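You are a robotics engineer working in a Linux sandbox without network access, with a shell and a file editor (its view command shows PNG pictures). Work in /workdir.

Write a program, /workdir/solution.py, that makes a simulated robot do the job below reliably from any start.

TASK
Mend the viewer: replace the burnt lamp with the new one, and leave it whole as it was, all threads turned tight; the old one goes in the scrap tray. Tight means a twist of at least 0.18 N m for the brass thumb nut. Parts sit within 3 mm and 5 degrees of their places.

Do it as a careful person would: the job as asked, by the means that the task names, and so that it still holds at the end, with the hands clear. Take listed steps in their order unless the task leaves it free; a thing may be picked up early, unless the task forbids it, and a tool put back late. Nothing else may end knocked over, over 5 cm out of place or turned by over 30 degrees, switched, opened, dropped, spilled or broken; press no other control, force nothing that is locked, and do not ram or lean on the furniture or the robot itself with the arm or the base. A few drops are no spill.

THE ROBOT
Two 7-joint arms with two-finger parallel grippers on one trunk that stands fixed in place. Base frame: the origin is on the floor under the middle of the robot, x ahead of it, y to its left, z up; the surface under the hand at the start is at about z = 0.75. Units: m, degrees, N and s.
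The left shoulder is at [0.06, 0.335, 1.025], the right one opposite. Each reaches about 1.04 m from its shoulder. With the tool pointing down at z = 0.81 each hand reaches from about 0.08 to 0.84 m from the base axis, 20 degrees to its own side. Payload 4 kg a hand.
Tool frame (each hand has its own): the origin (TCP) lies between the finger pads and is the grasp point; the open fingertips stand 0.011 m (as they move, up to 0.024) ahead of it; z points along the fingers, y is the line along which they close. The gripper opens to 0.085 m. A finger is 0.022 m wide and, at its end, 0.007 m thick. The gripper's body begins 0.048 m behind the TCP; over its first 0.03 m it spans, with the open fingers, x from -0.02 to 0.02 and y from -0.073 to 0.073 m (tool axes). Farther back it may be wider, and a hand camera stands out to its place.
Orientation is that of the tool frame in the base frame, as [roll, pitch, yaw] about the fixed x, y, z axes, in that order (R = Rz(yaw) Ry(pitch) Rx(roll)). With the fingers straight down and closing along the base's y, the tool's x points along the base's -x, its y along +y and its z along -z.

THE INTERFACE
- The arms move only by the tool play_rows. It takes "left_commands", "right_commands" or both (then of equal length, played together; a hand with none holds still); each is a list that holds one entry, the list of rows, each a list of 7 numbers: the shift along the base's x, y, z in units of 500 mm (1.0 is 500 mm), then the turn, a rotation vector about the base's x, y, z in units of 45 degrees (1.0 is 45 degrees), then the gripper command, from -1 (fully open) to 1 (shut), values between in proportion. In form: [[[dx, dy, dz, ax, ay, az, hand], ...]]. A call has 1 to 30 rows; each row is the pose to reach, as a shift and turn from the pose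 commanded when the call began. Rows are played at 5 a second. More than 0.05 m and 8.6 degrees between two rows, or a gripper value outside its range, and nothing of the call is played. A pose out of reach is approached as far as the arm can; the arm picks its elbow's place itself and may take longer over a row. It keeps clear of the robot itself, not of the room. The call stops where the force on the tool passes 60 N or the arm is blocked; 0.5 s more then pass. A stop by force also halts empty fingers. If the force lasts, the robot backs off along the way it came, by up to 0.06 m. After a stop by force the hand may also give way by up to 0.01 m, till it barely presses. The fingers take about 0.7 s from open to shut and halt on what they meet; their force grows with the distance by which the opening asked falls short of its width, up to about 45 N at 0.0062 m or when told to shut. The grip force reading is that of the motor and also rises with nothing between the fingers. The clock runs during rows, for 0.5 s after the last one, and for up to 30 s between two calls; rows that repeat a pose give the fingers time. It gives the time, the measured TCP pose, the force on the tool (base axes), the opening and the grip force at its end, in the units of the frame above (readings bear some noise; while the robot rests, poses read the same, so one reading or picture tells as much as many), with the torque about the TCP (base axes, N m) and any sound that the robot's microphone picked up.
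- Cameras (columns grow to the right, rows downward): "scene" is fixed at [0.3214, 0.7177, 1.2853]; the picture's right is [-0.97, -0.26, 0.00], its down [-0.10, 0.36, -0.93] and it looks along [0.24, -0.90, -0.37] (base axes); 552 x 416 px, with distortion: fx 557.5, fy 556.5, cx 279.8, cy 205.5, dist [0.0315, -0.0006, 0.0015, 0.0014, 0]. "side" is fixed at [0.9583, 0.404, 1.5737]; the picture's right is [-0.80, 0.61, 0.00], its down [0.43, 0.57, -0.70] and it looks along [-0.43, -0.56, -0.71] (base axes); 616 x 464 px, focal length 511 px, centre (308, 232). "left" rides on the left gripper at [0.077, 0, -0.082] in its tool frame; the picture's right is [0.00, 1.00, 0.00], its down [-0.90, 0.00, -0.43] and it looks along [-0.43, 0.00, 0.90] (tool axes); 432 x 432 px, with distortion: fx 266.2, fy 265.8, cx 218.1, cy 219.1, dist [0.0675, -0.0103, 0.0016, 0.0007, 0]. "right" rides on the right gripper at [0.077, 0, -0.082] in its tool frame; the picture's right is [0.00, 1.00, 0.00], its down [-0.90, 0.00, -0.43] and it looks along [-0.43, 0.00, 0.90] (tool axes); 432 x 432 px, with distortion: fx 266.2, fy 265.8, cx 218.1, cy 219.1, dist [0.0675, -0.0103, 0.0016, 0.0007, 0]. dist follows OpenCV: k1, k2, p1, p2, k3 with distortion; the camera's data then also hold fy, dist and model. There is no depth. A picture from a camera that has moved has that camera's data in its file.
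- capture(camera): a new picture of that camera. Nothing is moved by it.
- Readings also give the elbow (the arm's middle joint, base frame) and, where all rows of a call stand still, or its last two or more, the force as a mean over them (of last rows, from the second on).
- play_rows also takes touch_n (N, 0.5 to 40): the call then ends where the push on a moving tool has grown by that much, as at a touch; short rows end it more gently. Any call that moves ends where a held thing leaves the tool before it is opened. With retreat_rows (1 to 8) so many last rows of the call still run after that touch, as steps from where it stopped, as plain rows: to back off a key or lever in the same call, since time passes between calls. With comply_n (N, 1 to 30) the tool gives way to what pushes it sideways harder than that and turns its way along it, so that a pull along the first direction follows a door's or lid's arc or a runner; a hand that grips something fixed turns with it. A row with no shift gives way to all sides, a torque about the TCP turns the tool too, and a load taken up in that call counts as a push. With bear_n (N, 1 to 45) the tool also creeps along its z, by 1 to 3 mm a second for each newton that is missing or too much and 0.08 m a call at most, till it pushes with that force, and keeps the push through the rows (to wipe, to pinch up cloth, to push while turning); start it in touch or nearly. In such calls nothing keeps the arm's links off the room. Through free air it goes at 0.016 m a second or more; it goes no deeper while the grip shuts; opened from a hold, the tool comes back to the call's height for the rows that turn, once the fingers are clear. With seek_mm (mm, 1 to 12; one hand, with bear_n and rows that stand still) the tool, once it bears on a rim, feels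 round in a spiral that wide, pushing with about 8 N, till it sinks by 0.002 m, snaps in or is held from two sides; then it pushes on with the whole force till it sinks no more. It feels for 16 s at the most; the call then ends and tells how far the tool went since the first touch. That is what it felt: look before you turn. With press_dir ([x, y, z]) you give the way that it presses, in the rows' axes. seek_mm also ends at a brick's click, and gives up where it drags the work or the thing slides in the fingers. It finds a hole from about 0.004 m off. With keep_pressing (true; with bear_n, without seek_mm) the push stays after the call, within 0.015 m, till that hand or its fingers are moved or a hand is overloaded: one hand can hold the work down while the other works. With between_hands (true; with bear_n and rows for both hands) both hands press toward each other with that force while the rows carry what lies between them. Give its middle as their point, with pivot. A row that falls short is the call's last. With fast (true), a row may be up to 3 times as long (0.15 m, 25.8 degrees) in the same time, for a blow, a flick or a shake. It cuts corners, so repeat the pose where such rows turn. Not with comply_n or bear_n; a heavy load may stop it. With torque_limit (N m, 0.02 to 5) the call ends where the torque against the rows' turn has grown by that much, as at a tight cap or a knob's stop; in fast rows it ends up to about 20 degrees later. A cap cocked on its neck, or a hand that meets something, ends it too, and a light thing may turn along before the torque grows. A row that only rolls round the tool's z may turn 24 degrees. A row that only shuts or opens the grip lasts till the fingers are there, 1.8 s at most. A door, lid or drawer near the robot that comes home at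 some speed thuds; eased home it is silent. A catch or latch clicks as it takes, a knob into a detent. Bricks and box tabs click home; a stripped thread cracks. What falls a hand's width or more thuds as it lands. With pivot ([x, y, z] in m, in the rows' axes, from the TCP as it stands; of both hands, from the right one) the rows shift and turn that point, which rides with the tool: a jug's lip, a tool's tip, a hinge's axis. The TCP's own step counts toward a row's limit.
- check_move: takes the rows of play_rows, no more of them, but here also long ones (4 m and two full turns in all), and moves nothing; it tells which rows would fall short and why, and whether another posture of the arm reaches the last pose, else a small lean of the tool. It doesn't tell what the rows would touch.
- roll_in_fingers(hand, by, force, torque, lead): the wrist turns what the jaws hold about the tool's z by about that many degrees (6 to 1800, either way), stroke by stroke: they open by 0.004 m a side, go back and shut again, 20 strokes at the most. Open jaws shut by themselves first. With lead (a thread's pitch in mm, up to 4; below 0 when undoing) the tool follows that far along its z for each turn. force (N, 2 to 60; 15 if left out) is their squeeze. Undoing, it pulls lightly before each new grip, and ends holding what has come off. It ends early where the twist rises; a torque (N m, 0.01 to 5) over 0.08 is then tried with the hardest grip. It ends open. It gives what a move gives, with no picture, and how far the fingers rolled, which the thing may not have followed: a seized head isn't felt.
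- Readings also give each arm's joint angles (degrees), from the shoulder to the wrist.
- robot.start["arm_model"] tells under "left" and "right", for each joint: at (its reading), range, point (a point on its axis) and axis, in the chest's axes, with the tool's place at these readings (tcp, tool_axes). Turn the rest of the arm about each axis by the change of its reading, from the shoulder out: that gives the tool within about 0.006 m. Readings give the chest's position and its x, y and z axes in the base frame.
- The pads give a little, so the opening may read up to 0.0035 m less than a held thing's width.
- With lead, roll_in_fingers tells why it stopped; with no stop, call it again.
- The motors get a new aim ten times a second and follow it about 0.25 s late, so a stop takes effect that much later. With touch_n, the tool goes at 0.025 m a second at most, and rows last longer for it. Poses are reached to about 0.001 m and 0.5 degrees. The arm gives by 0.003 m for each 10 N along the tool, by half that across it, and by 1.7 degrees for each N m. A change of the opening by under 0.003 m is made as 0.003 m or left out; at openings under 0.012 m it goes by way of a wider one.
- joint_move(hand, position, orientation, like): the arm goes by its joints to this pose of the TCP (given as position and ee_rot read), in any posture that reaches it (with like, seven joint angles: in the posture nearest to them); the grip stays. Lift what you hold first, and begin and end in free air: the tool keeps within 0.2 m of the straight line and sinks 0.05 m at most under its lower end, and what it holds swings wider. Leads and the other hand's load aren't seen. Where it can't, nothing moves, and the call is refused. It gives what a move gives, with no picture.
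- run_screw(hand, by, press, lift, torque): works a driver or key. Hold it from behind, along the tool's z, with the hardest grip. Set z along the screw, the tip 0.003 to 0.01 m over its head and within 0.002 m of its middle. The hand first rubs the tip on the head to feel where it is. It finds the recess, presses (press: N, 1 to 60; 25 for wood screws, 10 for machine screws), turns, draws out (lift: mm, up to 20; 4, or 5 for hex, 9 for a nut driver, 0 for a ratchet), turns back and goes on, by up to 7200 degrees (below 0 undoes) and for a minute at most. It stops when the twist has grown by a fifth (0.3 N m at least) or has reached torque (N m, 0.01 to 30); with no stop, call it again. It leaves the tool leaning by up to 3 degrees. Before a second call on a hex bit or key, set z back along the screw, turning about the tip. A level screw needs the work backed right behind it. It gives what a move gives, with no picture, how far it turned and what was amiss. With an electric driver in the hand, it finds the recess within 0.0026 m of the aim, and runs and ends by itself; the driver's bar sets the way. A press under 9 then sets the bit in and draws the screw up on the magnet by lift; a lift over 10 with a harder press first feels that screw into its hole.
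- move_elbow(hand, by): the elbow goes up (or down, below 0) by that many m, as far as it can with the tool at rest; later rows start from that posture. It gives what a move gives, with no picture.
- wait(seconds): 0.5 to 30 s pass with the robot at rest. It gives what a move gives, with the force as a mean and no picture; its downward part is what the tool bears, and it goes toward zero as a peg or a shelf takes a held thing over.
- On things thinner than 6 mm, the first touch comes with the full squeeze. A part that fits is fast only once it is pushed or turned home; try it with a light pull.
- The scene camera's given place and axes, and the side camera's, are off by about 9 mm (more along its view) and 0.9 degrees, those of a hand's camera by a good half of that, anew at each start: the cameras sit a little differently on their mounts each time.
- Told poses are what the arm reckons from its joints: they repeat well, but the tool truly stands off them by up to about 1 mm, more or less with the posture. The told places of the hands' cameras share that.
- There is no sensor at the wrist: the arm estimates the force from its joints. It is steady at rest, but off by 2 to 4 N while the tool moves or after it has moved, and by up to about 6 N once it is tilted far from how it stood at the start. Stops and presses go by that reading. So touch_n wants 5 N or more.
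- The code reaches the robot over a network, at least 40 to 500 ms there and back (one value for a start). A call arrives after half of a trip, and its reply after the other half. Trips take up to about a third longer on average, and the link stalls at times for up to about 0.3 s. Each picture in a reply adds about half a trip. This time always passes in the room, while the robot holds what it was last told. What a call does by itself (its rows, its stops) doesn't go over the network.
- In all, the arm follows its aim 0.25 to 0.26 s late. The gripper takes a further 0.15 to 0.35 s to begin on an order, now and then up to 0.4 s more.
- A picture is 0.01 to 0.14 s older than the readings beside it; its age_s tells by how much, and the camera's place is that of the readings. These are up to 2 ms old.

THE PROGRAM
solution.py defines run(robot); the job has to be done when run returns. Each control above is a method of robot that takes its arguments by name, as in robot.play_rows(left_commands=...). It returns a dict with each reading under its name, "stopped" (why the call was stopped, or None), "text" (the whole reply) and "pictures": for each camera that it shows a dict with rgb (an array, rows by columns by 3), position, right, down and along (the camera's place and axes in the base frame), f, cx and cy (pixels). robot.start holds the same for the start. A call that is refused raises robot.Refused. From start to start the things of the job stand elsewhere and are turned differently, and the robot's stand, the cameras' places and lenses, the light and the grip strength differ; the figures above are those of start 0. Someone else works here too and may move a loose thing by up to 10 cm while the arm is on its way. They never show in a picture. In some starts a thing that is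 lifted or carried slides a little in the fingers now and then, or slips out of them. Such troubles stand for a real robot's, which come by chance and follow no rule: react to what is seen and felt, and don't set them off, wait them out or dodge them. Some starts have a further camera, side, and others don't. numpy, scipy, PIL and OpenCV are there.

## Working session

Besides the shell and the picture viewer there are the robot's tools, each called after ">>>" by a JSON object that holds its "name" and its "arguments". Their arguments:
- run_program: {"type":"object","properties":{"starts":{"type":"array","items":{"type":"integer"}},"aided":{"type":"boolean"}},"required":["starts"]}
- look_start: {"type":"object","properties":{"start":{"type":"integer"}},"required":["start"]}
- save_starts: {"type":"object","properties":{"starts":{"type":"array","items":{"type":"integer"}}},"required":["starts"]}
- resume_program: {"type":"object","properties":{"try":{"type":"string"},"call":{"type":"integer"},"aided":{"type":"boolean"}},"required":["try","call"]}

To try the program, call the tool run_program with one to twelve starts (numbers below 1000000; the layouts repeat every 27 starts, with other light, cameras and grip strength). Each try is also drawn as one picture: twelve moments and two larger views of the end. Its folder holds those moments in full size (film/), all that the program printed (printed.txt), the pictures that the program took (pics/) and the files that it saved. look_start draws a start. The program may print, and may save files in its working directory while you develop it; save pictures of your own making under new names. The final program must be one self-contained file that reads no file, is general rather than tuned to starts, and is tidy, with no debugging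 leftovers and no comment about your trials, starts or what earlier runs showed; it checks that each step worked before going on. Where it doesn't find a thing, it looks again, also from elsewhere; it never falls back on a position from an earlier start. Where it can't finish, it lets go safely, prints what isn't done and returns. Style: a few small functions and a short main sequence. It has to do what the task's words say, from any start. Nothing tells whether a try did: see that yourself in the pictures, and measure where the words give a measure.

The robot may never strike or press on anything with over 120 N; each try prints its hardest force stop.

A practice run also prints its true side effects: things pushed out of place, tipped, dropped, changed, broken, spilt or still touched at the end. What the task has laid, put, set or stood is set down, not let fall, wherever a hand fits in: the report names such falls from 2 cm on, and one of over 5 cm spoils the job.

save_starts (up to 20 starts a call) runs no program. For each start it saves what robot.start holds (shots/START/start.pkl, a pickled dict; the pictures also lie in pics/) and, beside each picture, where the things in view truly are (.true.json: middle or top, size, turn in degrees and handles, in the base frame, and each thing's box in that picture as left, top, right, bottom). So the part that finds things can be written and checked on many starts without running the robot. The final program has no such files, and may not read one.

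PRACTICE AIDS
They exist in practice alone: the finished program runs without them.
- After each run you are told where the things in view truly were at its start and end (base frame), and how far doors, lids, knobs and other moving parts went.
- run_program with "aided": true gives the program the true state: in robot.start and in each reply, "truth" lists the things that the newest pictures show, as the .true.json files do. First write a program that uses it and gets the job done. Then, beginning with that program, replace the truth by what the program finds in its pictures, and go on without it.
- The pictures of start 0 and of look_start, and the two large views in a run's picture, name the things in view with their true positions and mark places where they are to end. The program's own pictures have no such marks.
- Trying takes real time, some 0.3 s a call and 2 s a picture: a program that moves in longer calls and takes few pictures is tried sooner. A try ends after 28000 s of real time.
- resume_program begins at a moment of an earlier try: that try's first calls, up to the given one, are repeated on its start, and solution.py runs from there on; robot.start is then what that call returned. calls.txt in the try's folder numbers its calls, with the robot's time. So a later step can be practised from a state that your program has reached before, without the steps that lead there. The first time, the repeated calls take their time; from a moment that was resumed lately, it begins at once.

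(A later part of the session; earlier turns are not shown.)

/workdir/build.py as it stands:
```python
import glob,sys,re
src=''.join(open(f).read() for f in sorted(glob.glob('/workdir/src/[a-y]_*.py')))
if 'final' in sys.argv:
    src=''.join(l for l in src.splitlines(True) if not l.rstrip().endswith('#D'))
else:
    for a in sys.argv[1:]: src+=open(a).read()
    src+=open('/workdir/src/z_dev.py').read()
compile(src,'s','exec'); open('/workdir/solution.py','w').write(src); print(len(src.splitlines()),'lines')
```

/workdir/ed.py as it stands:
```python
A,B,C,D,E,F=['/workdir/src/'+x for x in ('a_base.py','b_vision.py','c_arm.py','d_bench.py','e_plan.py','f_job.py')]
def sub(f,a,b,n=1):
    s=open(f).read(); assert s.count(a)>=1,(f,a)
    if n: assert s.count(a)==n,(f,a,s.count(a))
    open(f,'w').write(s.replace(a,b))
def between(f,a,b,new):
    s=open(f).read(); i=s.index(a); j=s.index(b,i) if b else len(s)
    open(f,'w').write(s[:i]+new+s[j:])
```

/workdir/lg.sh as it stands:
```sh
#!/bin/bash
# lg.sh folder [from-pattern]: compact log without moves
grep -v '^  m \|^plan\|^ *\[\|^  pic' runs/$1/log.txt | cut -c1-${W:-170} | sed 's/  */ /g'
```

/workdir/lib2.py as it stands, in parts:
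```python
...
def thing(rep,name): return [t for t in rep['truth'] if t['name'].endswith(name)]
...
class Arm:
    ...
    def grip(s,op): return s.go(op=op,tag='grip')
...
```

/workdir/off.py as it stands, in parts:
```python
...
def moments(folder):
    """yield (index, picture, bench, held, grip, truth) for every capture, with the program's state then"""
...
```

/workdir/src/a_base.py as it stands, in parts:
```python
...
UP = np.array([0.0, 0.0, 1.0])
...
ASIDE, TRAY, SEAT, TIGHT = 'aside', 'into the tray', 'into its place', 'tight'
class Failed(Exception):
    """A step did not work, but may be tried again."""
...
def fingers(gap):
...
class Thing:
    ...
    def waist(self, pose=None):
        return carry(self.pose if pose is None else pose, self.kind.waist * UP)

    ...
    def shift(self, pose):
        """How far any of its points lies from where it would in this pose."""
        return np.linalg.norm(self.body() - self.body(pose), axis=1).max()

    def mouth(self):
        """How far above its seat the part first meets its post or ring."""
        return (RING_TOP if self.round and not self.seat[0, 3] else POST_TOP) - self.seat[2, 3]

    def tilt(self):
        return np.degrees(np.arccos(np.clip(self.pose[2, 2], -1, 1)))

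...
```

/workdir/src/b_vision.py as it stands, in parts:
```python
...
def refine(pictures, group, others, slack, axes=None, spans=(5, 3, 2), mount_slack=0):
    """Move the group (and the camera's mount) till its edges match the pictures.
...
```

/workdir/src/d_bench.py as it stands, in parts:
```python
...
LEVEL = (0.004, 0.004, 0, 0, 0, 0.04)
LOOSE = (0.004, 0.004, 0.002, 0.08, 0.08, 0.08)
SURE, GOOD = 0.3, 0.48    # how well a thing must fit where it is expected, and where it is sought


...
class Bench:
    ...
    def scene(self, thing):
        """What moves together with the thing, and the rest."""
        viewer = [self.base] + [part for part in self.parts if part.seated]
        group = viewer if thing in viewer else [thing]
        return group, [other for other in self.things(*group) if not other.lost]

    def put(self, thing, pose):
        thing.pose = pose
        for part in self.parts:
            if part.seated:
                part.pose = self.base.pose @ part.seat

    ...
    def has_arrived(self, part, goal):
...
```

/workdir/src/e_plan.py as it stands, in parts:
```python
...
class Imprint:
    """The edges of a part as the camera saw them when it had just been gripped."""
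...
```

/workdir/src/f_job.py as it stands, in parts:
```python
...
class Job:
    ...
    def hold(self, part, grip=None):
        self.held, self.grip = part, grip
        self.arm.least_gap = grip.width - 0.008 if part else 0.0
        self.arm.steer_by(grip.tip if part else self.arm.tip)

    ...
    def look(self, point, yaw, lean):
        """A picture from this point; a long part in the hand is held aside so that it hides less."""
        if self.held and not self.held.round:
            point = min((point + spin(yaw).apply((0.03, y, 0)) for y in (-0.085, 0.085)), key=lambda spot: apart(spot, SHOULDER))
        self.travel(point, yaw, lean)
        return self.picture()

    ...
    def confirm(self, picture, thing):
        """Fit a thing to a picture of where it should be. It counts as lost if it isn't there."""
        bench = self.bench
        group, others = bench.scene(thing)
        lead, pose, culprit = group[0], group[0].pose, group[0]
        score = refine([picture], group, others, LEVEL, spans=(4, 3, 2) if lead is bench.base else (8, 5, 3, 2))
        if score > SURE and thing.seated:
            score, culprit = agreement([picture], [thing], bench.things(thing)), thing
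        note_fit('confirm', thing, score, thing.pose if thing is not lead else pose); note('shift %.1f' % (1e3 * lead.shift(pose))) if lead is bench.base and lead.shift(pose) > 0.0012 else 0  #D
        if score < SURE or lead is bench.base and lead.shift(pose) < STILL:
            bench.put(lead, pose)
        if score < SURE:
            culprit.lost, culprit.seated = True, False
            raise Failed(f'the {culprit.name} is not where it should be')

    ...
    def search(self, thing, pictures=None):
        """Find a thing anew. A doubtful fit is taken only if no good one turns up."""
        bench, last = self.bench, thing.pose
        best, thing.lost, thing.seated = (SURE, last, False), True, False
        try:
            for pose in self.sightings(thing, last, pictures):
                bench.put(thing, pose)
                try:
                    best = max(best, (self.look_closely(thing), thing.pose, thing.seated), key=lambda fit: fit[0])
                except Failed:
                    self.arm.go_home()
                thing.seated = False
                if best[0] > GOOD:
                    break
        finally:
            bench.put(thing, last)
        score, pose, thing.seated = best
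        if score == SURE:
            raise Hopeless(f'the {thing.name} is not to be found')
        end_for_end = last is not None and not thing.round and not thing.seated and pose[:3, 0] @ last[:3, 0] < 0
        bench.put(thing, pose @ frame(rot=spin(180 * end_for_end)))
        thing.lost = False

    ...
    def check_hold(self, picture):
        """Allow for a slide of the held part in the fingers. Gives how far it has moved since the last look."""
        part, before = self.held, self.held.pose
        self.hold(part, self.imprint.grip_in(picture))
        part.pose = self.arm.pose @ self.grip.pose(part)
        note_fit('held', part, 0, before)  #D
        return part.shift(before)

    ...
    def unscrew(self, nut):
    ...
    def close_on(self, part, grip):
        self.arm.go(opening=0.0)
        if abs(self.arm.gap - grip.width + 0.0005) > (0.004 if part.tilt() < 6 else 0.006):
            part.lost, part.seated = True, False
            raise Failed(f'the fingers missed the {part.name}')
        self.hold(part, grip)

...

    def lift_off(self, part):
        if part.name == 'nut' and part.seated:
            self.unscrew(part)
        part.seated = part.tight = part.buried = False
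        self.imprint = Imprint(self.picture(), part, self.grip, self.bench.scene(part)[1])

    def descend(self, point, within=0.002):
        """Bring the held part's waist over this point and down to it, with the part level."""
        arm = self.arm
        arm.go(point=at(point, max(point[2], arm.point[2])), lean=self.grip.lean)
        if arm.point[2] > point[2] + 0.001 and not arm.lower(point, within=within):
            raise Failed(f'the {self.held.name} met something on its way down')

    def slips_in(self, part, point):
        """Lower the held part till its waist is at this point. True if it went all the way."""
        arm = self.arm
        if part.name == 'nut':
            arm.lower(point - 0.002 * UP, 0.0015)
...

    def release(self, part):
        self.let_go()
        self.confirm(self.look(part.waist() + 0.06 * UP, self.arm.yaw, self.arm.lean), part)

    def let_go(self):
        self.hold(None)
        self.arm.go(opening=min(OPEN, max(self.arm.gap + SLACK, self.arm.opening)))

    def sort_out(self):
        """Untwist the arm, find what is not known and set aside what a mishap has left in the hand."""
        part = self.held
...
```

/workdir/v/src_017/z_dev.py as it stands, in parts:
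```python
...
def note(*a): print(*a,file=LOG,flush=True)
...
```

```bash
cd /workdir && ./lg.sh 020_start114 | grep -v '^hold\|^FIT held\|^shift' | awk '/INJECT nut/{f=1} f' | cut -c1-150 | head -70
```

```text
INJECT nut [0.5565, 0.2799, 0.9252] 0.0
!! mishap the part slipped out of the fingers
search nut None [(0.9, [0.595, 0.28, 0.75]), (0.33, [0.591, 0.487, 0.765])]
FIT close nut 0.82 [0.5955 0.2805 0.765 ] tilt 180.0 moved [0. 0. 0.] err [0.5 0.5 0.5] tilt 180 dyaw 0.0
== nut aside
FIT confirm nut 0.75 [0.5954 0.2804 0.765 ] tilt 180.0 moved [-0.1 -0.1 0. ] err [0.4 0.4 0.5] tilt 180 dyaw 0.0
FIT confirm nut 0.63 [0.5603 0.3509 0.765 ] tilt 90.0 moved [-0.9 0.7 0. ] err [-0.2 0.6 1. ] tilt 90 dyaw 0.0
home [0.458 0.2001 1.0983] 179.80069813311854
search nut None [(0.74, [0.56, 0.352, 0.765]), (0.4, [0.575, 0.477, 0.765])]
FIT close nut 0.73 [0.5609 0.3505 0.765 ] tilt 90.0 moved [0. 0. 0.] err [0.4 0.3 1. ] tilt 90 dyaw 0.0
== nut aside
FIT confirm nut 0.69 [0.5604 0.3515 0.765 ] tilt 90.0 moved [-0.5 1. 0. ] err [0.1 0.7 1. ] tilt 90 dyaw 0.0
FIT confirm nut 0.83 [0.57 0.3554 0.75 ] tilt 0.0 moved [-0.6 0.3 0. ] err [-0. 0.4 0.5] tilt 0 dyaw 0.0
home [0.4497 0.2001 1.1041] 179.90034906549596
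search nut None [(0.91, [0.57, 0.355, 0.75]), (0.41, [0.58, 0.461, 0.765]), (0.38, [0.63, 0.464, 0.765])]
FIT close nut 0.83 [0.5703 0.3555 0.75 ] tilt 0.0 moved [0. 0. 0.] err [0.3 0.5 0.5] tilt 0 dyaw 0.0
== nut aside
FIT confirm nut 0.65 [0.5934 0.0808 0.882 ] tilt 0.0 moved [0. 0. 0.] err [0.4 0.8 0.5] tilt 0 dyaw 0.0
FIT confirm nut 0.75 [0.481 0.0104 0.75 ] tilt 0.0 moved [0.6 0.3 0. ] err [-0. 0.4 0.5] tilt 0 dyaw 0.0
== bridge aside
FIT confirm bridge 0.72 [0.5825 0.1501 0.87 ] tilt 0.0 moved [0. 0. 0.] err [-0.5 1.1 0. ] tilt 0 dyaw -0.2
INJECT bridge [0.6455, 0.1949, 0.8982] 0.0
!! mishap the part slipped out of the fingers
search bridge None [(0.53, [0.69, 0.196, 0.768]), (0.12, [0.629, 0.212, 0.909]), (0.11, [0.413, 0.027, 0.783]), (0.1, [0.602, 0.529, 0.768]), (0.08, [
FIT close bridge 0.59 [0.6869 0.1953 0.7793] tilt 103.6 moved [-1.4 -1.5 11.3] err [-2.2 1.1 4. ] tilt 91 dyaw 0.0
== bridge aside
FIT confirm bridge 0.41 [0.6846 0.1952 0.7793] tilt 103.6 moved [-2.3 -0.1 0. ] err [-4.4 0.7 4. ] tilt 91 dyaw -0.4
FIT confirm bridge 0.22 [0.7361 0.3236 0.768 ] tilt 90.0 moved [ 1. -3. 0.] err [ 0.7 13.6 0. ] tilt 91 dyaw -0.8
!! mishap the bridge is not where it should be
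search bridge None [(0.77, [0.735, 0.311, 0.768]), (0.26, [0.434, 0.072, 0.794]), (0.17, [0.643, 0.192, 0.909]), (0.1, [0.572, 0.065, 0.768]), (0.09, 
FIT close bridge 0.63 [0.7354 0.3114 0.768 ] tilt 90.0 moved [0. 0. 0.] err [0.2 1.4 0. ] tilt 91 dyaw -0.3
== bridge aside
FIT confirm bridge 0.69 [0.7356 0.3119 0.768 ] tilt 90.0 moved [0.3 0.5 0. ] err [0.6 1.9 0. ] tilt 91 dyaw -0.0
FIT confirm bridge 0.71 [0.7343 0.2809 0.75 ] tilt 0.0 moved [-0.3 0.9 0. ] err [-0.7 0.9 0. ] tilt 0 dyaw -0.1
home [0.4499 0.1996 1.1044] 180.0
search bridge None [(0.79, [0.734, 0.281, 0.75]), (0.16, [0.595, 0.246, 0.838]), (0.16, [0.448, 0.032, 0.794]), (0.13, [0.786, -0.067, 0.768]), (0.09,
FIT close bridge 0.71 [0.7345 0.2809 0.75 ] tilt 0.0 moved [0. 0. 0.] err [-0.5 0.9 0. ] tilt 0 dyaw -0.1
== sleeve aside
FIT confirm sleeve 0.67 [0.5724 0.2195 0.82 ] tilt 0.0 moved [0. 0. 0.] err [0.4 0.5 0. ] tilt 0 dyaw 0.0
FIT confirm sleeve 0.66 [0.4502 0.2651 0.75 ] tilt 0.0 moved [ 0.3 -0.1 0. ] err [0.2 1.1 0. ] tilt 0 dyaw 0.0
== sleeve aside
FIT confirm sleeve 0.67 [0.5934 0.0813 0.82 ] tilt 0.0 moved [0. 0. 0.] err [0.4 1.3 0. ] tilt 0 dyaw 0.0
FIT confirm sleeve 0.63 [ 0.48 -0.0791 0.75 ] tilt 0.0 moved [0.5 0.3 0. ] err [0. 0.9 0. ] tilt 0 dyaw 0.0
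== plate aside
FIT confirm plate 0.63 [0.5833 0.15 0.808 ] tilt 0.0 moved [0. 0. 0.] err [0.3 1. 0. ] tilt 0 dyaw -0.3
!! mishap the part slipped out of the fingers
search plate None [(1.0, [0.583, 0.15, 0.808]), (0.79, [0.582, 0.15, 0.808]), (0.27, [0.784, 0.032, 0.75])]
FIT close plate 0.66 [0.5828 0.1502 0.808 ] tilt 0.0 moved [-0.3 -0.2 0. ] err [-0.2 0.2 0. ] tilt 0 dyaw -0.3
== plate aside
FIT confirm plate 0.66 [0.5831 0.15 0.808 ] tilt 0.0 moved [0. 0. 0.] err [ 0.1 -0. 0. ] tilt 0 dyaw -0.2
FIT confirm plate 0.68 [0.4055 0.356 0.75 ] tilt 0.0 moved [0.5 0.6 0. ] err [0.5 1. 0. ] tilt 0 dyaw -0.1
== diffuser aside
FIT confirm diffuser 0.74 [0.5827 0.1502 0.772 ] tilt 0.0 moved [0. 0. 0.] err [0.7 1.2 0. ] tilt 0 dyaw 0.0
FIT confirm diffuser 0.84 [0.3751 0.2058 0.75 ] tilt 0.0 moved [-0.2 0.8 0. ] err [0.1 0.8 0. ] tilt 0 dyaw 0.0
== burnt lamp into the tray
FIT confirm burnt lamp 0.62 [0.5829 0.1502 0.772 ] tilt 0.0 moved [0. 0. 0.] err [-0.1 1.2 0. ] tilt 0 dyaw 0.0
FIT confirm tray 0.52 [ 0.6034 -0.1168 0.75 ] tilt 0.0 moved [ 0.3 -1.9 0. ] err [1.4 0.2 0. ] tilt None dyaw 0.2
FIT confirm burnt lamp 0.58 [ 0.604 -0.1167 0.753 ] tilt 0.0 moved [ 0.5 -0.3 0. ] err [0. 0.3 0. ] tilt 0 dyaw 0.0
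== new lamp into its place
FIT confirm new lamp 0.64 [0.4267 0.1104 0.75 ] tilt 0.0 moved [0.2 0.1 0. ] err [0.7 0.4 0. ] tilt 0 dyaw 0.0
FIT confirm base 0.61 [0.5827 0.1501 0.75 ] tilt 0.0 moved [-0.1 -0.1 0. ] err [-0.3 1.1 -0.5] tilt 0 dyaw -0.4
FIT confirm new lamp 0.73 [0.5828 0.1502 0.772 ] tilt 0.0 moved [0. 0. 0.] err [-0.2 0.2 0. ] tilt 0 dyaw 0.0
== diffuser into its place
FIT confirm diffuser 0.80 [0.3748 0.2057 0.75 ] tilt 0.0 moved [-0.3 -0.2 0. ] err [-0.2 0.7 0. ] tilt 0 dyaw 0.0
INJECT diffuser [0.4461, 0.1864, 0.8095] 0.0
!! mishap the part slipped out of the fingers
search diffuser None [(0.81, [0.452, 0.166, 0.75]), (0.37, [0.362, 0.316, 0.789]), (0.3, [0.606, 0.494, 0.777]), (0.27, [0.453, 0.313, 0.789]), (0.24,
FIT close diffuser 0.88 [0.4522 0.166 0.75 ] tilt 0.0 moved [0. 0. 0.] err [0.2 1. 0. ] tilt 0 dyaw 0.0
== diffuser into its place
FIT confirm diffuser 0.84 [0.4522 0.1662 0.75 ] tilt 0.0 moved [0.1 0.2 0. ] err [0.2 1.2 0. ] tilt 0 dyaw 0.0
```

```bash
cd /workdir && ./lg.sh 020_start114 | grep -v '^hold\|^FIT held\|^shift' | awk '/INJECT nut/{f++} f>=2' | cut -c1-140 | head -36; ./lg.sh 020_start114 | grep '^==\|!!\|shove' | tail -12 | cut -c1-140
```

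```text
INJECT nut [0.5516, 0.0551, 0.9355] 0.0
!! mishap the part slipped out of the fingers
search nut None []
search nut 0.54 [(0.64, [0.819, -0.238, 0.765]), (0.61, [0.81, -0.125, 0.765]), (0.33, [0.576, 0.489, 0.765]), (0.2, [0.588, 0.226, 0.897])]
FIT close nut 0.38 [ 0.8066 -0.2611 0.765 ] tilt 90.0 moved [0. 0. 0.] err [573.9 -19. 8. ] tilt 180 dyaw 0.0
FIT close nut 0.35 [ 0.8108 -0.1355 0.765 ] tilt 90.0 moved [0. 0. 0.] err [ 235.3 -485.4 8. ] tilt 0 dyaw 0.0
FIT close nut 0.23 [0.6319 0.5099 0.765 ] tilt 90.0 moved [0. 0. 0.] err [ 56.7 149.5 8. ] tilt 0 dyaw 0.0
search nut 0.42 [(0.31, [0.626, 0.482, 0.765]), (0.29, [0.576, 0.481, 0.765]), (0.28, [0.576, 0.494, 0.765])]
FIT close nut 0.25 [0.6372 0.4944 0.765 ] tilt 83.6 moved [-0.7 1.2 0. ] err [ 59.8 139.1 8.9] tilt 0 dyaw 0.0
FIT close nut 0.24 [0.6296 0.512 0.765 ] tilt 90.0 moved [0. 0. 0.] err [ 54.8 151.3 8. ] tilt 0 dyaw 0.0
FIT close nut 0.24 [0.6303 0.5112 0.765 ] tilt 90.0 moved [0. 0. 0.] err [ 55.2 150.7 8. ] tilt 0 dyaw 0.0
search nut 0.64 [(0.57, [0.809, -0.133, 0.765]), (0.45, [0.813, -0.27, 0.765]), (0.37, [0.623, 0.484, 0.765]), (0.35, [0.573, 0.475, 0.765])
FIT close nut 0.36 [ 0.7897 -0.139 0.765 ] tilt 90.0 moved [0. 0. 0.] err [ 226.4 -497.3 8. ] tilt 0 dyaw 0.0
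FIT close nut 0.34 [ 0.805 -0.269 0.765] tilt 90.0 moved [0. 0. 0.] err [575.1 -28.9 8. ] tilt 180 dyaw 0.0
FIT close nut 0.30 [0.632 0.5077 0.765 ] tilt 90.0 moved [0. 0. 0.] err [ 55.5 149. 8. ] tilt 0 dyaw 0.0
== nut None
shove nut None 0
!! mishap there is no room to take the nut
search nut None [(0.62, [0.803, -0.253, 0.765])]
FIT close nut 0.38 [ 0.8189 -0.2549 0.7686] tilt 89.9 moved [0.1 0. 3.6] err [584.5 -6.6 11.7] tilt 180 dyaw 0.0
search nut 0.54 [(0.65, [0.819, -0.238, 0.765]), (0.6, [0.81, -0.125, 0.765]), (0.32, [0.616, 0.468, 0.765]), (0.31, [0.576, 0.483, 0.765]),
FIT close nut 0.36 [ 0.8211 -0.2487 0.7697] tilt 98.9 moved [ 2.1 -0.7 4.7] err [588. 2.6 11.5] tilt 180 dyaw 0.0
FIT close nut 0.37 [ 0.8181 -0.1315 0.765 ] tilt 90.0 moved [0. 0. 0.] err [ 254.1 -481.9 8. ] tilt 0 dyaw 0.0
FIT close nut 0.29 [0.6324 0.472 0.765 ] tilt 90.0 moved [0. 0. 0.] err [ 55. 117.7 8. ] tilt 0 dyaw 0.0
search nut 0.42 [(0.34, [0.619, 0.471, 0.765]), (0.31, [0.592, 0.504, 0.765]), (0.27, [0.575, 0.482, 0.765])]
FIT close nut 0.29 [0.6321 0.4712 0.765 ] tilt 90.0 moved [0. 0. 0.] err [ 54.6 116. 8. ] tilt 0 dyaw 0.0
FIT close nut 0.25 [0.5758 0.503 0.765 ] tilt 90.0 moved [0. 0. 0.] err [ 12.7 145.1 8. ] tilt 0 dyaw 0.0
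FIT close nut 0.24 [0.5924 0.4696 0.765 ] tilt 90.0 moved [0. 0. 0.] err [ 15.3 112.1 8. ] tilt 0 dyaw 0.0
search nut 0.64 [(0.57, [0.809, -0.133, 0.765]), (0.44, [0.814, -0.27, 0.765]), (0.36, [0.623, 0.482, 0.765]), (0.35, [0.584, 0.485, 0.765])
FIT close nut 0.39 [ 0.8192 -0.1228 0.765 ] tilt 90.0 moved [0. 0. 0.] err [ 256.7 -477.5 8. ] tilt 0 dyaw 0.0
FIT close nut 0.28 [ 0.804 -0.2674 0.765 ] tilt 90.0 moved [0. 0. 0.] err [576.2 -27.9 8. ] tilt 180 dyaw 0.0
FIT close nut 0.31 [0.6323 0.4693 0.765 ] tilt 90.0 moved [0. 0. 0.] err [ 54.8 114.4 8. ] tilt 0 dyaw 0.0
== nut None
shove nut None 0
!! mishap there is no room to take the nut
search nut None [(0.61, [0.789, -0.123, 0.765]), (0.61, [0.796, -0.251, 0.765])]
== nut None
shove nut None 0
!! mishap there is no room to take the nut
== nut None
shove nut None 0
!! mishap there is no room to take the nut
== nut None
shove nut None 0
!! mishap there is no room to take the nut
== nut None
shove nut None 0
!! mishap there is no room to take the nut
```

```bash
cd /workdir && ls shots | tr '\n' ' '; ls shots/3; ls runs/020_start114; cat mont.py
```

```text
0 1 10 11 12 13 14 15 16 17 18 19 2 20 21 22 23 24 25 26 3 4 5 6 7 8 9 pics
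start.pkl
calls.pkl
calls.txt
film
film.png
log.txt
pics
printed.txt
solution.py
import sys,cv2,numpy as np,glob
def mont(files,out,n=3,sc=1.5,crop=None):
    ims=[]
    for f in files:
        im=cv2.imread(f) if isinstance(f,str) else f
        if crop: im=im[crop[1]:crop[3],crop[0]:crop[2]]
        im=cv2.resize(im,None,fx=sc,fy=sc,interpolation=cv2.INTER_CUBIC)
        if isinstance(f,str): cv2.putText(im,f.split('/')[-1][:-4],(5,20),0,0.6,(0,255,255),2)
        ims.append(im)
    h=max(i.shape[0] for i in ims); w=max(i.shape[1] for i in ims)
    ims=[cv2.copyMakeBorder(i,0,h-i.shape[0],0,w-i.shape[1],0) for i in ims]
    while len(ims)%n: ims.append(np.zeros_like(ims[0]))
    cv2.imwrite(out,np.vstack([np.hstack(ims[i:i+n]) for i in range(0,len(ims),n)]))
if __name__=='__main__':
    mont(sys.argv[4:],sys.argv[1],int(sys.argv[2]),float(sys.argv[3]))
```

View /workdir/start0/pics/000_scene.png

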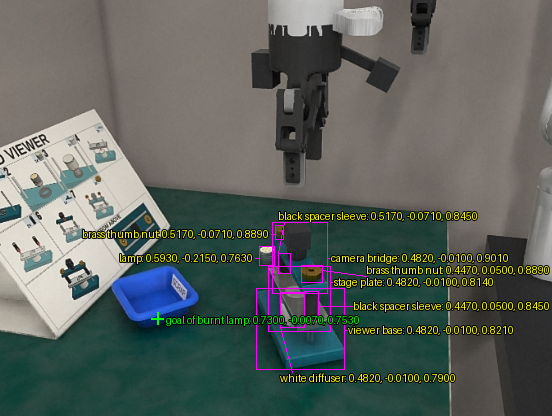

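```bash
cd /workdir && cp -r src v/src_020 && cat > e1.py <<'E'
from ed import *
sub(A,'''    def mouth(self):''','''    def lose(self):
        """Give up what is known of it: it has to be found anew."""
        self.lost, self.seated = True, False

    def mouth(self):''')
sub(F,'''            culprit.lost, culprit.seated = True, False
''','''            culprit.lose()
''')
sub(F,'''        best, thing.lost, thing.seated = (SURE, last, False), True, False
''','''        best = SURE, last, False
        thing.lose()
''')
sub(F,'''            part.lost, part.seated = True, False
''','''            part.lose()
''',2)
sub(F,'''            part.pose = self.arm.pose @ self.grip.pose(part)
            part.lost, part.seated, part.tumbled = True, False, True
''','''            part.pose, part.tumbled = self.arm.pose @ self.grip.pose(part), True
            part.lose()
''')
between(F,'    def lift_off(self, part):','    def descend(','''    def lift_off(self, part):
        """Free the gripped part and note how it looks in the fingers."""
        if part.name == 'nut' and part.seated:
            self.unscrew(part)
        lay_loose = not part.seated and part.tilt() < 6
        part.seated = part.tight = part.buried = False
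        picture, others, pose = self.picture(), self.bench.scene(part)[1], part.pose
        if part is self.bench.plate and lay_loose:    # the fingers can't feel if it was moved lengthwise
            fit, part.pose = refine([picture], [part], others, SNUG, spans=(3, 2)), pose
            note('plate check %.2f' % fit)  #D
            if fit < SURE:
                self.hold(None)
                part.lose()
                raise Failed('the plate is not gripped in its middle')
        self.imprint = Imprint(picture, part, self.grip, others)

''')
between(F,'    def release(self, part):','    def let_go(','''    def release(self, part):
        self.let_go()
        picture = self.look(part.waist() + 0.06 * UP, self.arm.yaw, self.arm.lean)
        try:
            self.confirm(picture, part)
        except Failed:
            part.lose()
            raise

''')
sub(D,'''LOOSE = (0.004, 0.004, 0.002, 0.08, 0.08, 0.08)
''','''LOOSE = (0.004, 0.004, 0.002, 0.08, 0.08, 0.08)
SNUG = (0.001, 0.001, 0.001, 0.02, 0.02, 0.02)
''')
E
python3 e1.py && python3 build.py && grep -n 'lost' src/f_job.py
```

```text
1520 lines
68:        """Fit a thing to a picture of where it should be. It counts as lost if it isn't there."""
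134:        thing.lost = False
265:            part.lost = not part.seated
271:        arm, part.lost = self.arm, True
328:        bench.base.lost = True
387:            if thing.lost:
403:            part.lost = True
422:        part.lost = lay_over and goal == ASIDE
```

```bash
cd /workdir && cat > t28.py <<'E'
from off import *
import sys
for run in sys.argv[1:]:
    prev=None
    for k,st,make in moments(run):
        if prev==1 and st['held'] is None:
            p,b,held,grip=make()
            if b.has_arrived(b.burnt_lamp,TRAY):
                g,o=b.scene(b.tray); pose=b.tray.pose
                print(run[-8:],k,'%.2f'%refine([p],g,o,LEVEL,spans=(8,5,3,2)),'shift %.1f'%(1e3*b.tray.shift(pose)),end=' | ')
        prev=st['held']
E
python3 t28.py runs/018_* runs/020_*; grep -h 'FIT confirm tray' runs/01[6-9]*/log.txt runs/020*/log.txt | awk '{print $4}' | sort -n | head -12 | tr '\n' ' '; grep -h -B1 'is not where it should be\|fingers missed\|met something on the way' runs/01[5-9]*/log.txt runs/020*/log.txt | grep mishap | sort | uniq -c
```

```text
_start74 51 0.53 shift 0.5 | _start75 45 0.58 shift 1.3 | _start76 45 0.47 shift 0.3 | _start77 45 0.55 shift 0.3 | _start78 45 0.48 shift 0.5 | _start79 45 0.42 shift 0.3 | _start80 45 0.50 shift 0.5 | _start81 45 0.45 shift 0.2 | _start82 45 0.54 shift 0.8 | _start83 45 0.48 shift 0.3 | start110 45 0.49 shift 0.2 | start113 59 0.51 shift 0.6 | start114 87 0.47 shift 0.2 | start118 63 0.39 shift 0.1 | start119 45 0.46 shift 0.9 | start120 57 0.54 shift 0.5 | start121 45 0.47 shift 0.4 | start123 69 0.49 shift 0.5 | start124 51 0.56 shift 1.1 | 0.45 0.48 0.49 0.49 0.50 0.51 0.51 0.51 0.52 0.52 0.53 0.53       3 !! mishap the base is not where it should be
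      8 !! mishap the bridge is not where it should be
      1 !! mishap the diffuser is not where it should be
      1 !! mishap the fingers met something on the way to the burnt lamp
      1 !! mishap the fingers met something on the way to the diffuser
      5 !! mishap the fingers missed the burnt lamp
      3 !! mishap the fingers missed the new lamp
      3 !! mishap the fingers missed the nut
      1 !! mishap the fingers missed the plate
      5 !! mishap the nut is not where it should be
      4 !! mishap the sleeve is not where it should be
```

```bash
cd /workdir && cat > e1.py <<'E'
from ed import *
between(F,'    def release(self, part):','    def let_go(','''    def release(self, part):
        """Let go of the part and see that it stands where it was put."""
        self.let_go()
        picture = self.look(part.waist() + 0.06 * UP, self.arm.yaw, self.arm.lean)
        try:
            self.confirm(picture, part)
        except Failed:
            part.lose()
            raise
        if self.bench.has_arrived(part, TRAY):
            self.confirm(picture, self.bench.tray)

''')
E
python3 e1.py && sed -i 's/^CHANCE=.*/CHANCE=0.2/' drop.py && python3 build.py drop.py
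```

```text
1546 lines
```

>>> {"name": "run_program", "arguments": {"starts": [125,126,128,129,130,131,132,133,134,124], "aided": true}}

```text
start 125: the program ran to its end; ended at 1364 s after 708 calls; force stops 0; side effects: none; picture: runs/021_start125/film.png
truly, at the start (base frame, m): viewer base middle [0.478, 0.044, 0.821], turned -44.0 degrees; lamp middle [0.715, 0.107, 0.763], turned -93.0 degrees; white diffuser middle [0.478, 0.044, 0.79], turned -44.0 degrees; stage plate middle [0.478, 0.044, 0.814], turned -44.0 degrees; camera bridge middle [0.478, 0.044, 0.901], turned -44.0 degrees; black spacer sleeve middle [0.427, 0.092, 0.845], turned -44.0 degrees; black spacer sleeve middle [0.528, -0.005, 0.845], turned -44.0 degrees; brass thumb nut middle [0.427, 0.092, 0.889], turned -44.0 degrees; brass thumb nut middle [0.528, -0.005, 0.889], turned -44.0 degrees; scrap tray top [0.713, -0.004, 0.753], turned -101.0 degrees
truly, at the end (base frame, m): viewer base middle [0.478, 0.044, 0.821], turned -44.0 degrees; lamp middle [0.478, 0.045, 0.785], turned -95.0 degrees; white diffuser middle [0.478, 0.045, 0.79], turned 137.0 degrees; stage plate middle [0.478, 0.045, 0.814], turned -44.0 degrees; camera bridge middle [0.477, 0.044, 0.901], turned -44.0 degrees; black spacer sleeve middle [0.427, 0.093, 0.845], turned -44.0 degrees; black spacer sleeve middle [0.528, -0.004, 0.845], turned -42.0 degrees; brass thumb nut middle [0.427, 0.093, 0.889], turned -31.0 degrees; brass thumb nut middle [0.528, -0.004, 0.889], turned 18.0 degrees; burnt lamp middle [0.713, -0.004, 0.766], turned -50.0 degrees; scrap tray top [0.713, -0.004, 0.753], turned -101.0 degrees; scrap tray middle [0.713, -0.004, 0.77], turned 79.0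 degrees
Starting over: the part slipped out of the fingers.
Starting over: the part slipped out of the fingers.
Starting over: the diffuser is not where it should be.
Starting over: the diffuser is not where it should be.

start 126: the program ran to its end; ended at 1369 s after 658 calls; force stops 0; side effects: none; picture: runs/021_start126/film.png
truly, at the start (base frame, m): viewer base middle [0.56, 0.072, 0.821], turned -63.0 degrees; lamp middle [0.712, 0.029, 0.763], turned 94.0 degrees; white diffuser middle [0.56, 0.072, 0.79], turned -63.0 degrees; stage plate middle [0.56, 0.072, 0.814], turned -63.0 degrees; camera bridge middle [0.56, 0.072, 0.901], turned -63.0 degrees; black spacer sleeve middle [0.529, 0.135, 0.845], turned -63.0 degrees; black spacer sleeve middle [0.592, 0.01, 0.845], turned -63.0 degrees; brass thumb nut middle [0.529, 0.135, 0.889], turned -63.0 degrees; brass thumb nut middle [0.592, 0.01, 0.889], turned -63.0 degrees; scrap tray top [0.67, -0.215, 0.753], turned 90.0 degrees; scrap tray middle [0.67, -0.215, 0.77], turned -90.0 degrees
truly, at the end (base frame, m): viewer base middle [0.561, 0.072, 0.821], turned -63.0 degrees; lamp middle [0.561, 0.072, 0.785], turned -168.0 degrees; white diffuser middle [0.561, 0.072, 0.79], turned -58.0 degrees; stage plate middle [0.56, 0.073, 0.814], turned -63.0 degrees; camera bridge middle [0.56, 0.072, 0.901], turned -64.0 degrees; black spacer sleeve middle [0.529, 0.135, 0.845], turned -152.0 degrees; black spacer sleeve middle [0.592, 0.009, 0.845], turned -65.0 degrees; brass thumb nut middle [0.529, 0.135, 0.889], turned -57.0 degrees; brass thumb nut middle [0.592, 0.01, 0.89], turned -37.0 degrees; burnt lamp middle [0.671, -0.214, 0.766], turned -78.0 degrees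; scrap tray top [0.67, -0.215, 0.753], turned 90.0 degrees; scrap tray middle [0.67, -0.215, 0.77], turned -90.0 degrees; leaflet middle [0.95, -0.045, 0.883], turned -81.0 degrees
Starting over: the part slipped out of the fingers.
Starting over: the part slipped out of the fingers.
Starting over: the part slipped out of the fingers.
Starting over: the part slipped out of the fingers.

start 128: the program ran to its end; ended at 3022 s after 1509 calls; force stops 0; side effects: ls nut1 on the floor; picture: runs/021_start128/film.png
truly, at the start (base frame, m): viewer base middle [0.637, 0.068, 0.821], turned -151.0 degrees; lamp middle [0.625, 0.237, 0.763], turned 80.0 degrees; white diffuser middle [0.637, 0.068, 0.79], turned -151.0 degrees; stage plate middle [0.637, 0.068, 0.814], turned -151.0 degrees; camera bridge middle [0.637, 0.068, 0.901], turned -151.0 degrees; black spacer sleeve middle [0.699, 0.101, 0.845], turned -151.0 degrees; black spacer sleeve middle [0.576, 0.034, 0.845], turned -151.0 degrees; brass thumb nut middle [0.699, 0.101, 0.889], turned -151.0 degrees; brass thumb nut middle [0.576, 0.034, 0.889], turned -151.0 degrees; scrap tray top [0.57, -0.215, 0.753], turned 90.0 degrees
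truly, at the end (base frame, m): viewer base middle [0.637, 0.068, 0.821], turned -151.0 degrees; lamp middle [0.625, 0.237, 0.763], turned 80.0 degrees; white diffuser middle [0.637, 0.068, 0.79], turned -151.0 degrees; stage plate middle [0.637, 0.068, 0.814], turned -151.0 degrees; camera bridge middle [0.495, 0.145, 0.781], turned -150.0 degrees; black spacer sleeve middle [0.699, 0.101, 0.845], turned -151.0 degrees; black spacer sleeve middle [0.576, 0.034, 0.845], turned -151.0 degrees; brass thumb nut middle [0.719, 0.235, 0.757], turned -81.0 degrees; brass thumb nut middle [0.83, -0.217, 0.007], turned -63.0 degrees; scrap tray top [0.57, -0.215, 0.753], turned 90.0 degrees; leaflet middle [0.883, -0.022, 0.883], turned -84.0 degrees
Starting over: the part slipped out of the fingers.
Starting over: there is no room to take the nut.
Starting over: there is no room to take the nut.
Starting over: there is no room to take the nut.
Starting over: the nut is not where it should be.
Starting over: there is no room to take the nut.
Starting over: there is no room to take the nut.
Starting over: the nut is not where it should be.
Starting over: there is no room to take the nut.
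Starting over: there is no room to take the nut.
Starting over: there is no room to take the nut.
Starting over: there is no room to take the nut.
Starting over: there is no room to take the nut.
Starting over: the nut is not where it should be.
Starting over: there is no room to take the nut.
Starting over: there is no room to take the nut.
Starting over: the nut is not where it should be.
Starting over: the nut is not where it should be.
Starting over: there is no room to take the nut.
Stopped, because the nut could not be set aside. Not done: nut aside, nut aside, sleeve aside, sleeve aside, plate aside, diffuser aside, burnt lamp into the tray, new lamp into its place, bridge into its place, nut into its place, nut into its place, nut tight, nut tight

start 129: the program ran to its end; ended at 1685 s after 783 calls; force stops 0; side effects: none; picture: runs/021_start129/film.png
truly, at the start (base frame, m): viewer base middle [0.697, 0.115, 0.821], turned -91.0 degrees; lamp middle [0.511, 0.065, 0.763], turned 178.0 degrees; white diffuser middle [0.697, 0.115, 0.79], turned -91.0 degrees; stage plate middle [0.697, 0.115, 0.814], turned -91.0 degrees; camera bridge middle [0.697, 0.115, 0.901], turned -91.0 degrees; black spacer sleeve middle [0.699, 0.185, 0.845], turned -91.0 degrees; black spacer sleeve middle [0.696, 0.045, 0.845], turned -91.0 degrees; brass thumb nut middle [0.699, 0.185, 0.889], turned -91.0 degrees; brass thumb nut middle [0.696, 0.045, 0.889], turned -91.0 degrees; scrap tray top [0.57, -0.215, 0.753], turned 90.0 degrees; scrap tray middle [0.57, -0.215, 0.77], turned -90.0 degrees
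truly, at the end (base frame, m): viewer base middle [0.697, 0.115, 0.821], turned -91.0 degrees; lamp middle [0.697, 0.116, 0.785], turned -87.0 degrees; white diffuser middle [0.697, 0.115, 0.79], turned -38.0 degrees; stage plate middle [0.697, 0.115, 0.814], turned -91.0 degrees; camera bridge middle [0.697, 0.116, 0.901], turned -91.0 degrees; black spacer sleeve middle [0.699, 0.186, 0.845], turned 12.0 degrees; black spacer sleeve middle [0.695, 0.045, 0.845], turned 179.0 degrees; brass thumb nut middle [0.699, 0.185, 0.889], turned -4.0 degrees; brass thumb nut middle [0.696, 0.045, 0.89], turned -50.0 degrees; burnt lamp middle [0.571, -0.216, 0.766], turned -75.0 degrees; scrap tray top [0.57, -0.215, 0.753], turned 90.0 degrees; leaflet middle [0.958, 0.111, 0.883], turned -85.0 degrees; scrap tray middle [0.57, -0.215, 0.77], turned -90.0 degrees
Starting over: the part slipped out of the fingers.
Starting over: the part slipped out of the fingers.
Starting over: the bridge is not where it should be.
Starting over: the part slipped out of the fingers.
Starting over: the part slipped out of the fingers.
Starting over: the part slipped out of the fingers.
Starting over: the part slipped out of the fingers.
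Starting over: the part slipped out of the fingers.
Starting over: the part slipped out of the fingers.

start 130: the program ran to its end; ended at 1007 s after 522 calls; force stops 0; side effects: none; picture: runs/021_start130/film.png
truly, at the start (base frame, m): viewer base middle [0.587, 0.062, 0.821], turned -99.0 degrees; lamp middle [0.733, 0.229, 0.763], turned 102.0 degrees; white diffuser middle [0.587, 0.062, 0.79], turned -99.0 degrees; stage plate middle [0.587, 0.062, 0.814], turned -99.0 degrees; camera bridge middle [0.587, 0.062, 0.901], turned -99.0 degrees; black spacer sleeve middle [0.598, 0.132, 0.845], turned -99.0 degrees; black spacer sleeve middle [0.576, -0.007, 0.845], turned -99.0 degrees; brass thumb nut middle [0.598, 0.132, 0.889], turned -99.0 degrees; brass thumb nut middle [0.576, -0.007, 0.889], turned -99.0 degrees; scrap tray top [0.658, -0.158, 0.753], turned -112.0 degrees
truly, at the end (base frame, m): viewer base middle [0.587, 0.063, 0.821], turned -99.0 degrees; lamp middle [0.587, 0.063, 0.785], turned -168.0 degrees; white diffuser middle [0.587, 0.063, 0.79], turned -100.0 degrees; stage plate middle [0.587, 0.063, 0.814], turned -99.0 degrees; camera bridge middle [0.587, 0.063, 0.901], turned -99.0 degrees; black spacer sleeve middle [0.598, 0.131, 0.845], turned -98.0 degrees; black spacer sleeve middle [0.576, -0.007, 0.845], turned -95.0 degrees; brass thumb nut middle [0.598, 0.132, 0.889], turned 117.0 degrees; brass thumb nut middle [0.576, -0.007, 0.89], turned -88.0 degrees; burnt lamp middle [0.658, -0.158, 0.766], turned -96.0 degrees; scrap tray top [0.658, -0.158, 0.753], turned -112.0 degrees; scrap tray middle [0.658, -0.158, 0.77], turned 68.0 degrees

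start 131: the program ran to its end; ended at 1410 s after 704 calls; force stops 0; side effects: none; picture: runs/021_start131/film.png
truly, at the start (base frame, m): viewer base middle [0.539, -0.014, 0.821], turned -88.0 degrees; lamp middle [0.51, 0.12, 0.763], turned 90.0 degrees; white diffuser middle [0.539, -0.014, 0.79], turned -88.0 degrees; stage plate middle [0.539, -0.014, 0.814], turned -88.0 degrees; camera bridge middle [0.539, -0.014, 0.901], turned -88.0 degrees; black spacer sleeve middle [0.537, 0.056, 0.845], turned -88.0 degrees; black spacer sleeve middle [0.54, -0.084, 0.845], turned -88.0 degrees; brass thumb nut middle [0.537, 0.056, 0.889], turned -88.0 degrees; brass thumb nut middle [0.54, -0.084, 0.889], turned -88.0 degrees; scrap tray top [0.57, -0.265, 0.753], turned 90.0 degrees; scrap tray middle [0.57, -0.265, 0.77], turned -90.0 degrees
truly, at the end (base frame, m): viewer base middle [0.539, -0.014, 0.821], turned -89.0 degrees; lamp middle [0.539, -0.014, 0.785], turned 169.0 degrees; white diffuser middle [0.539, -0.014, 0.79], turned -5.0 degrees; stage plate middle [0.539, -0.014, 0.814], turned -89.0 degrees; camera bridge middle [0.538, -0.013, 0.901], turned -89.0 degrees; black spacer sleeve middle [0.537, 0.056, 0.845], turned -88.0 degrees; black spacer sleeve middle [0.54, -0.084, 0.845], turned 178.0 degrees; brass thumb nut middle [0.537, 0.056, 0.889], turned 128.0 degrees; brass thumb nut middle [0.54, -0.084, 0.89], turned -51.0 degrees; burnt lamp middle [0.57, -0.265, 0.766], turned 168.0 degrees; scrap tray top [0.57, -0.265, 0.753], turned 90.0 degrees; scrap tray middle [0.57, -0.265, 0.77], turned -90.0 degrees; leaflet middle [0.88, -0.113, 0.883], turned -110.0 degrees
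Starting over: the part slipped out of the fingers.
Starting over: the part slipped out of the fingers.
Starting over: the sleeve is not where it should be.
Starting over: the part slipped out of the fingers.
Starting over: the part slipped out of the fingers.
Starting over: the part slipped out of the fingers.

start 132: the program ran to its end; ended at 1651 s after 835 calls; force stops 0; side effects: none; picture: runs/021_start132/film.png
truly, at the start (base frame, m): viewer base middle [0.693, 0.141, 0.821], turned -64.0 degrees; lamp middle [0.54, 0.029, 0.763], turned -12.0 degrees; white diffuser middle [0.693, 0.141, 0.79], turned -64.0 degrees; stage plate middle [0.693, 0.141, 0.814], turned -64.0 degrees; camera bridge middle [0.693, 0.141, 0.901], turned -64.0 degrees; black spacer sleeve middle [0.662, 0.204, 0.845], turned -64.0 degrees; black spacer sleeve middle [0.724, 0.079, 0.845], turned -64.0 degrees; brass thumb nut middle [0.662, 0.204, 0.889], turned -64.0 degrees; brass thumb nut middle [0.724, 0.079, 0.889], turned -64.0 degrees; scrap tray top [0.567, -0.101, 0.753], turned 47.0 degrees; scrap tray middle [0.567, -0.101, 0.77], turned -133.0 degrees
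truly, at the end (base frame, m): viewer base middle [0.693, 0.142, 0.821], turned -64.0 degrees; lamp middle [0.693, 0.142, 0.785], turned 116.0 degrees; white diffuser middle [0.693, 0.142, 0.79], turned -64.0 degrees; stage plate middle [0.693, 0.142, 0.814], turned -64.0 degrees; camera bridge middle [0.692, 0.142, 0.901], turned -64.0 degrees; black spacer sleeve middle [0.662, 0.204, 0.845], turned -66.0 degrees; black spacer sleeve middle [0.723, 0.078, 0.845], turned -61.0 degrees; brass thumb nut middle [0.662, 0.205, 0.889], turned -86.0 degrees; brass thumb nut middle [0.723, 0.079, 0.89], turned 72.0 degrees; burnt lamp middle [0.572, -0.105, 0.768], turned 125.0 degrees; scrap tray top [0.567, -0.101, 0.753], turned 47.0 degrees; leaflet middle [0.917, -0.052, 0.883], turned -84.0 degrees; scrap tray middle [0.567, -0.101, 0.77], turned -133.0 degrees
Starting over: the part slipped out of the fingers.
Starting over: the part slipped out of the fingers.
Starting over: there is no room to take the nut.
Starting over: there is no room to take the nut.
Starting over: there is no room to take the nut.
Starting over: there is no room to take the nut.
Starting over: the part slipped out of the fingers.
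Starting over: the new lamp is not where it should be.
Starting over: the part slipped out of the fingers.

start 133: the program ran to its end; ended at 1348 s after 741 calls; force stops 0; side effects: none; picture: runs/021_start133/film.png
truly, at the start (base frame, m): viewer base middle [0.623, 0.104, 0.821], turned -97.0 degrees; lamp middle [0.457, 0.028, 0.763], turned 143.0 degrees; white diffuser middle [0.623, 0.104, 0.79], turned -97.0 degrees; stage plate middle [0.623, 0.104, 0.814], turned -97.0 degrees; camera bridge middle [0.623, 0.104, 0.901], turned -97.0 degrees; black spacer sleeve middle [0.632, 0.173, 0.845], turned -97.0 degrees; black spacer sleeve middle [0.615, 0.035, 0.845], turned -97.0 degrees; brass thumb nut middle [0.632, 0.173, 0.889], turned -97.0 degrees; brass thumb nut middle [0.615, 0.035, 0.889], turned -97.0 degrees; scrap tray top [0.581, -0.089, 0.753], turned -18.0 degrees; scrap tray middle [0.581, -0.089, 0.77], turned 162.0 degrees; green catch cup middle [0.515, 0.435, 0.771], turned -90.0 degrees
truly, at the end (base frame, m): viewer base middle [0.623, 0.104, 0.821], turned -97.0 degrees; lamp middle [0.623, 0.103, 0.785], turned -128.0 degrees; white diffuser middle [0.624, 0.104, 0.79], turned -97.0 degrees; stage plate middle [0.623, 0.104, 0.814], turned -97.0 degrees; camera bridge middle [0.623, 0.104, 0.901], turned -97.0 degrees; black spacer sleeve middle [0.633, 0.173, 0.845], turned -118.0 degrees; black spacer sleeve middle [0.614, 0.034, 0.845], turned 82.0 degrees; brass thumb nut middle [0.632, 0.173, 0.889], turned -86.0 degrees; brass thumb nut middle [0.614, 0.035, 0.89], turned 166.0 degrees; burnt lamp middle [0.581, -0.09, 0.766], turned -99.0 degrees; scrap tray top [0.581, -0.089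, 0.753], turned -18.0 degrees; scrap tray middle [0.581, -0.089, 0.77], turned 162.0 degrees; leaflet middle [0.863, 0.048, 0.883], turned -82.0 degrees
Starting over: the part slipped out of the fingers.
Starting over: the nut is not where it should be.
Starting over: the part slipped out of the fingers.
Starting over: the part slipped out of the fingers.
Starting over: the part slipped out of the fingers.
Starting over: the part slipped out of the fingers.
Starting over: the fingers missed the nut.

start 134: the program ran to its end; ended at 1500 s after 730 calls; force stops 0; side effects: none; picture: runs/021_start134/film.png
truly, at the start (base frame, m): viewer base middle [0.598, -0.059, 0.821], turned -90.0 degrees; lamp middle [0.417, 0.044, 0.763], turned 65.0 degrees; white diffuser middle [0.598, -0.059, 0.79], turned -90.0 degrees; stage plate middle [0.598, -0.059, 0.814], turned -90.0 degrees; camera bridge middle [0.598, -0.059, 0.901], turned -90.0 degrees; black spacer sleeve middle [0.599, 0.011, 0.845], turned -90.0 degrees; black spacer sleeve middle [0.598, -0.129, 0.845], turned -90.0 degrees; brass thumb nut middle [0.599, 0.011, 0.889], turned -90.0 degrees; brass thumb nut middle [0.598, -0.129, 0.889], turned -90.0 degrees; scrap tray top [0.52, -0.265, 0.753], turned 90.0 degrees
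truly, at the end (base frame, m): viewer base middle [0.598, -0.059, 0.821], turned -90.0 degrees; lamp middle [0.599, -0.06, 0.785], turned 164.0 degrees; white diffuser middle [0.599, -0.06, 0.79], turned 8.0 degrees; stage plate middle [0.598, -0.059, 0.814], turned -90.0 degrees; camera bridge middle [0.598, -0.059, 0.901], turned -91.0 degrees; black spacer sleeve middle [0.599, 0.011, 0.845], turned -90.0 degrees; black spacer sleeve middle [0.597, -0.129, 0.845], turned 36.0 degrees; brass thumb nut middle [0.599, 0.011, 0.889], turned 135.0 degrees; brass thumb nut middle [0.598, -0.129, 0.89], turned -47.0 degrees; burnt lamp middle [0.521, -0.266, 0.766], turned -61.0 degrees; scrap tray top [0.52, -0.265, 0.753], turned 90.0 degrees; leaflet middle [0.816, -0.144, 0.883], turned -78.0 degrees; scrap tray middle [0.52, -0.265, 0.77], turned -90.0 degrees
Starting over: the part slipped out of the fingers.
Starting over: the part slipped out of the fingers.
Starting over: the part slipped out of the fingers.
Starting over: the arm was stopped.
Starting over: the part slipped out of the fingers.
Starting over: the fingers missed the nut.

start 124: the program ran to its end; ended at 786 s after 359 calls; force stops 0; side effects: none; picture: runs/021_start124/film.png
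truly, at the start (base frame, m): viewer base middle [0.487, 0.061, 0.821], turned -50.0 degrees; lamp middle [0.7, 0.058, 0.763], turned -68.0 degrees; white diffuser middle [0.487, 0.061, 0.79], turned -50.0 degrees; stage plate middle [0.487, 0.061, 0.814], turned -50.0 degrees; camera bridge middle [0.487, 0.061, 0.901], turned -50.0 degrees; black spacer sleeve middle [0.442, 0.114, 0.845], turned -50.0 degrees; black spacer sleeve middle [0.532, 0.007, 0.845], turned -50.0 degrees; brass thumb nut middle [0.442, 0.114, 0.889], turned -50.0 degrees; brass thumb nut middle [0.532, 0.007, 0.889], turned -50.0 degrees; scrap tray top [0.687, -0.116, 0.753], turned -113.0 degrees
truly, at the end (base frame, m): viewer base middle [0.486, 0.06, 0.821], turned -49.0 degrees; lamp middle [0.7, 0.058, 0.763], turned -68.0 degrees; white diffuser middle [0.705, 0.161, 0.768], turned -46.0 degrees; stage plate middle [0.572, 0.146, 0.764], turned -71.0 degrees; camera bridge middle [0.39, -0.064, 0.781], turned -59.0 degrees; black spacer sleeve middle [0.509, 0.221, 0.775], turned -48.0 degrees; black spacer sleeve middle [0.541, -0.124, 0.775], turned -74.0 degrees; brass thumb nut middle [0.405, 0.236, 0.757], turned 45.0 degrees; brass thumb nut middle [0.612, 0.116, 0.76], turned 9.0 degrees; burnt lamp middle [0.486, 0.06, 0.785], turned -49.0 degrees; scrap tray top [0.687, -0.116, 0.753], turned -113.0 degrees; scrap tray middle [0.687, -0.116, 0.77], turned 67.0 degrees; leaflet middle [0.917, -0.072, 0.883], turned -93.0 degrees
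Starting over: the part slipped out of the fingers.
Starting over: there is no room to take the nut.
Starting over: there is no room to take the nut.
Starting over: there is no room to take the nut.
Starting over: there is no room to take the nut.
Starting over: there is no room to take the nut.
Starting over: there is no room to take the nut.
Starting over: there is no room to take the nut.
Starting over: there is no room to take the nut.
Starting over: there is no room to take the nut.
Starting over: there is no room to take the nut.
Starting over: there is no room to take the nut.
Starting over: there is no room to take the nut.
Starting over: there is no room to take the nut.
Starting over: there is no room to take the nut.
Starting over: there is no room to take the nut.
Starting over: there is no room to take the nut.
Starting over: there is no room to take the nut.
Starting over: there is no room to take the nut.
Stopped, because the nut could not be set aside. Not done: nut aside, nut aside, sleeve aside, plate aside, burnt lamp into the tray, new lamp into its place, diffuser into its place, plate into its place, sleeve into its place, sleeve into its place, bridge into its place, nut into its place, nut into its place, nut tight, nut tight
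```

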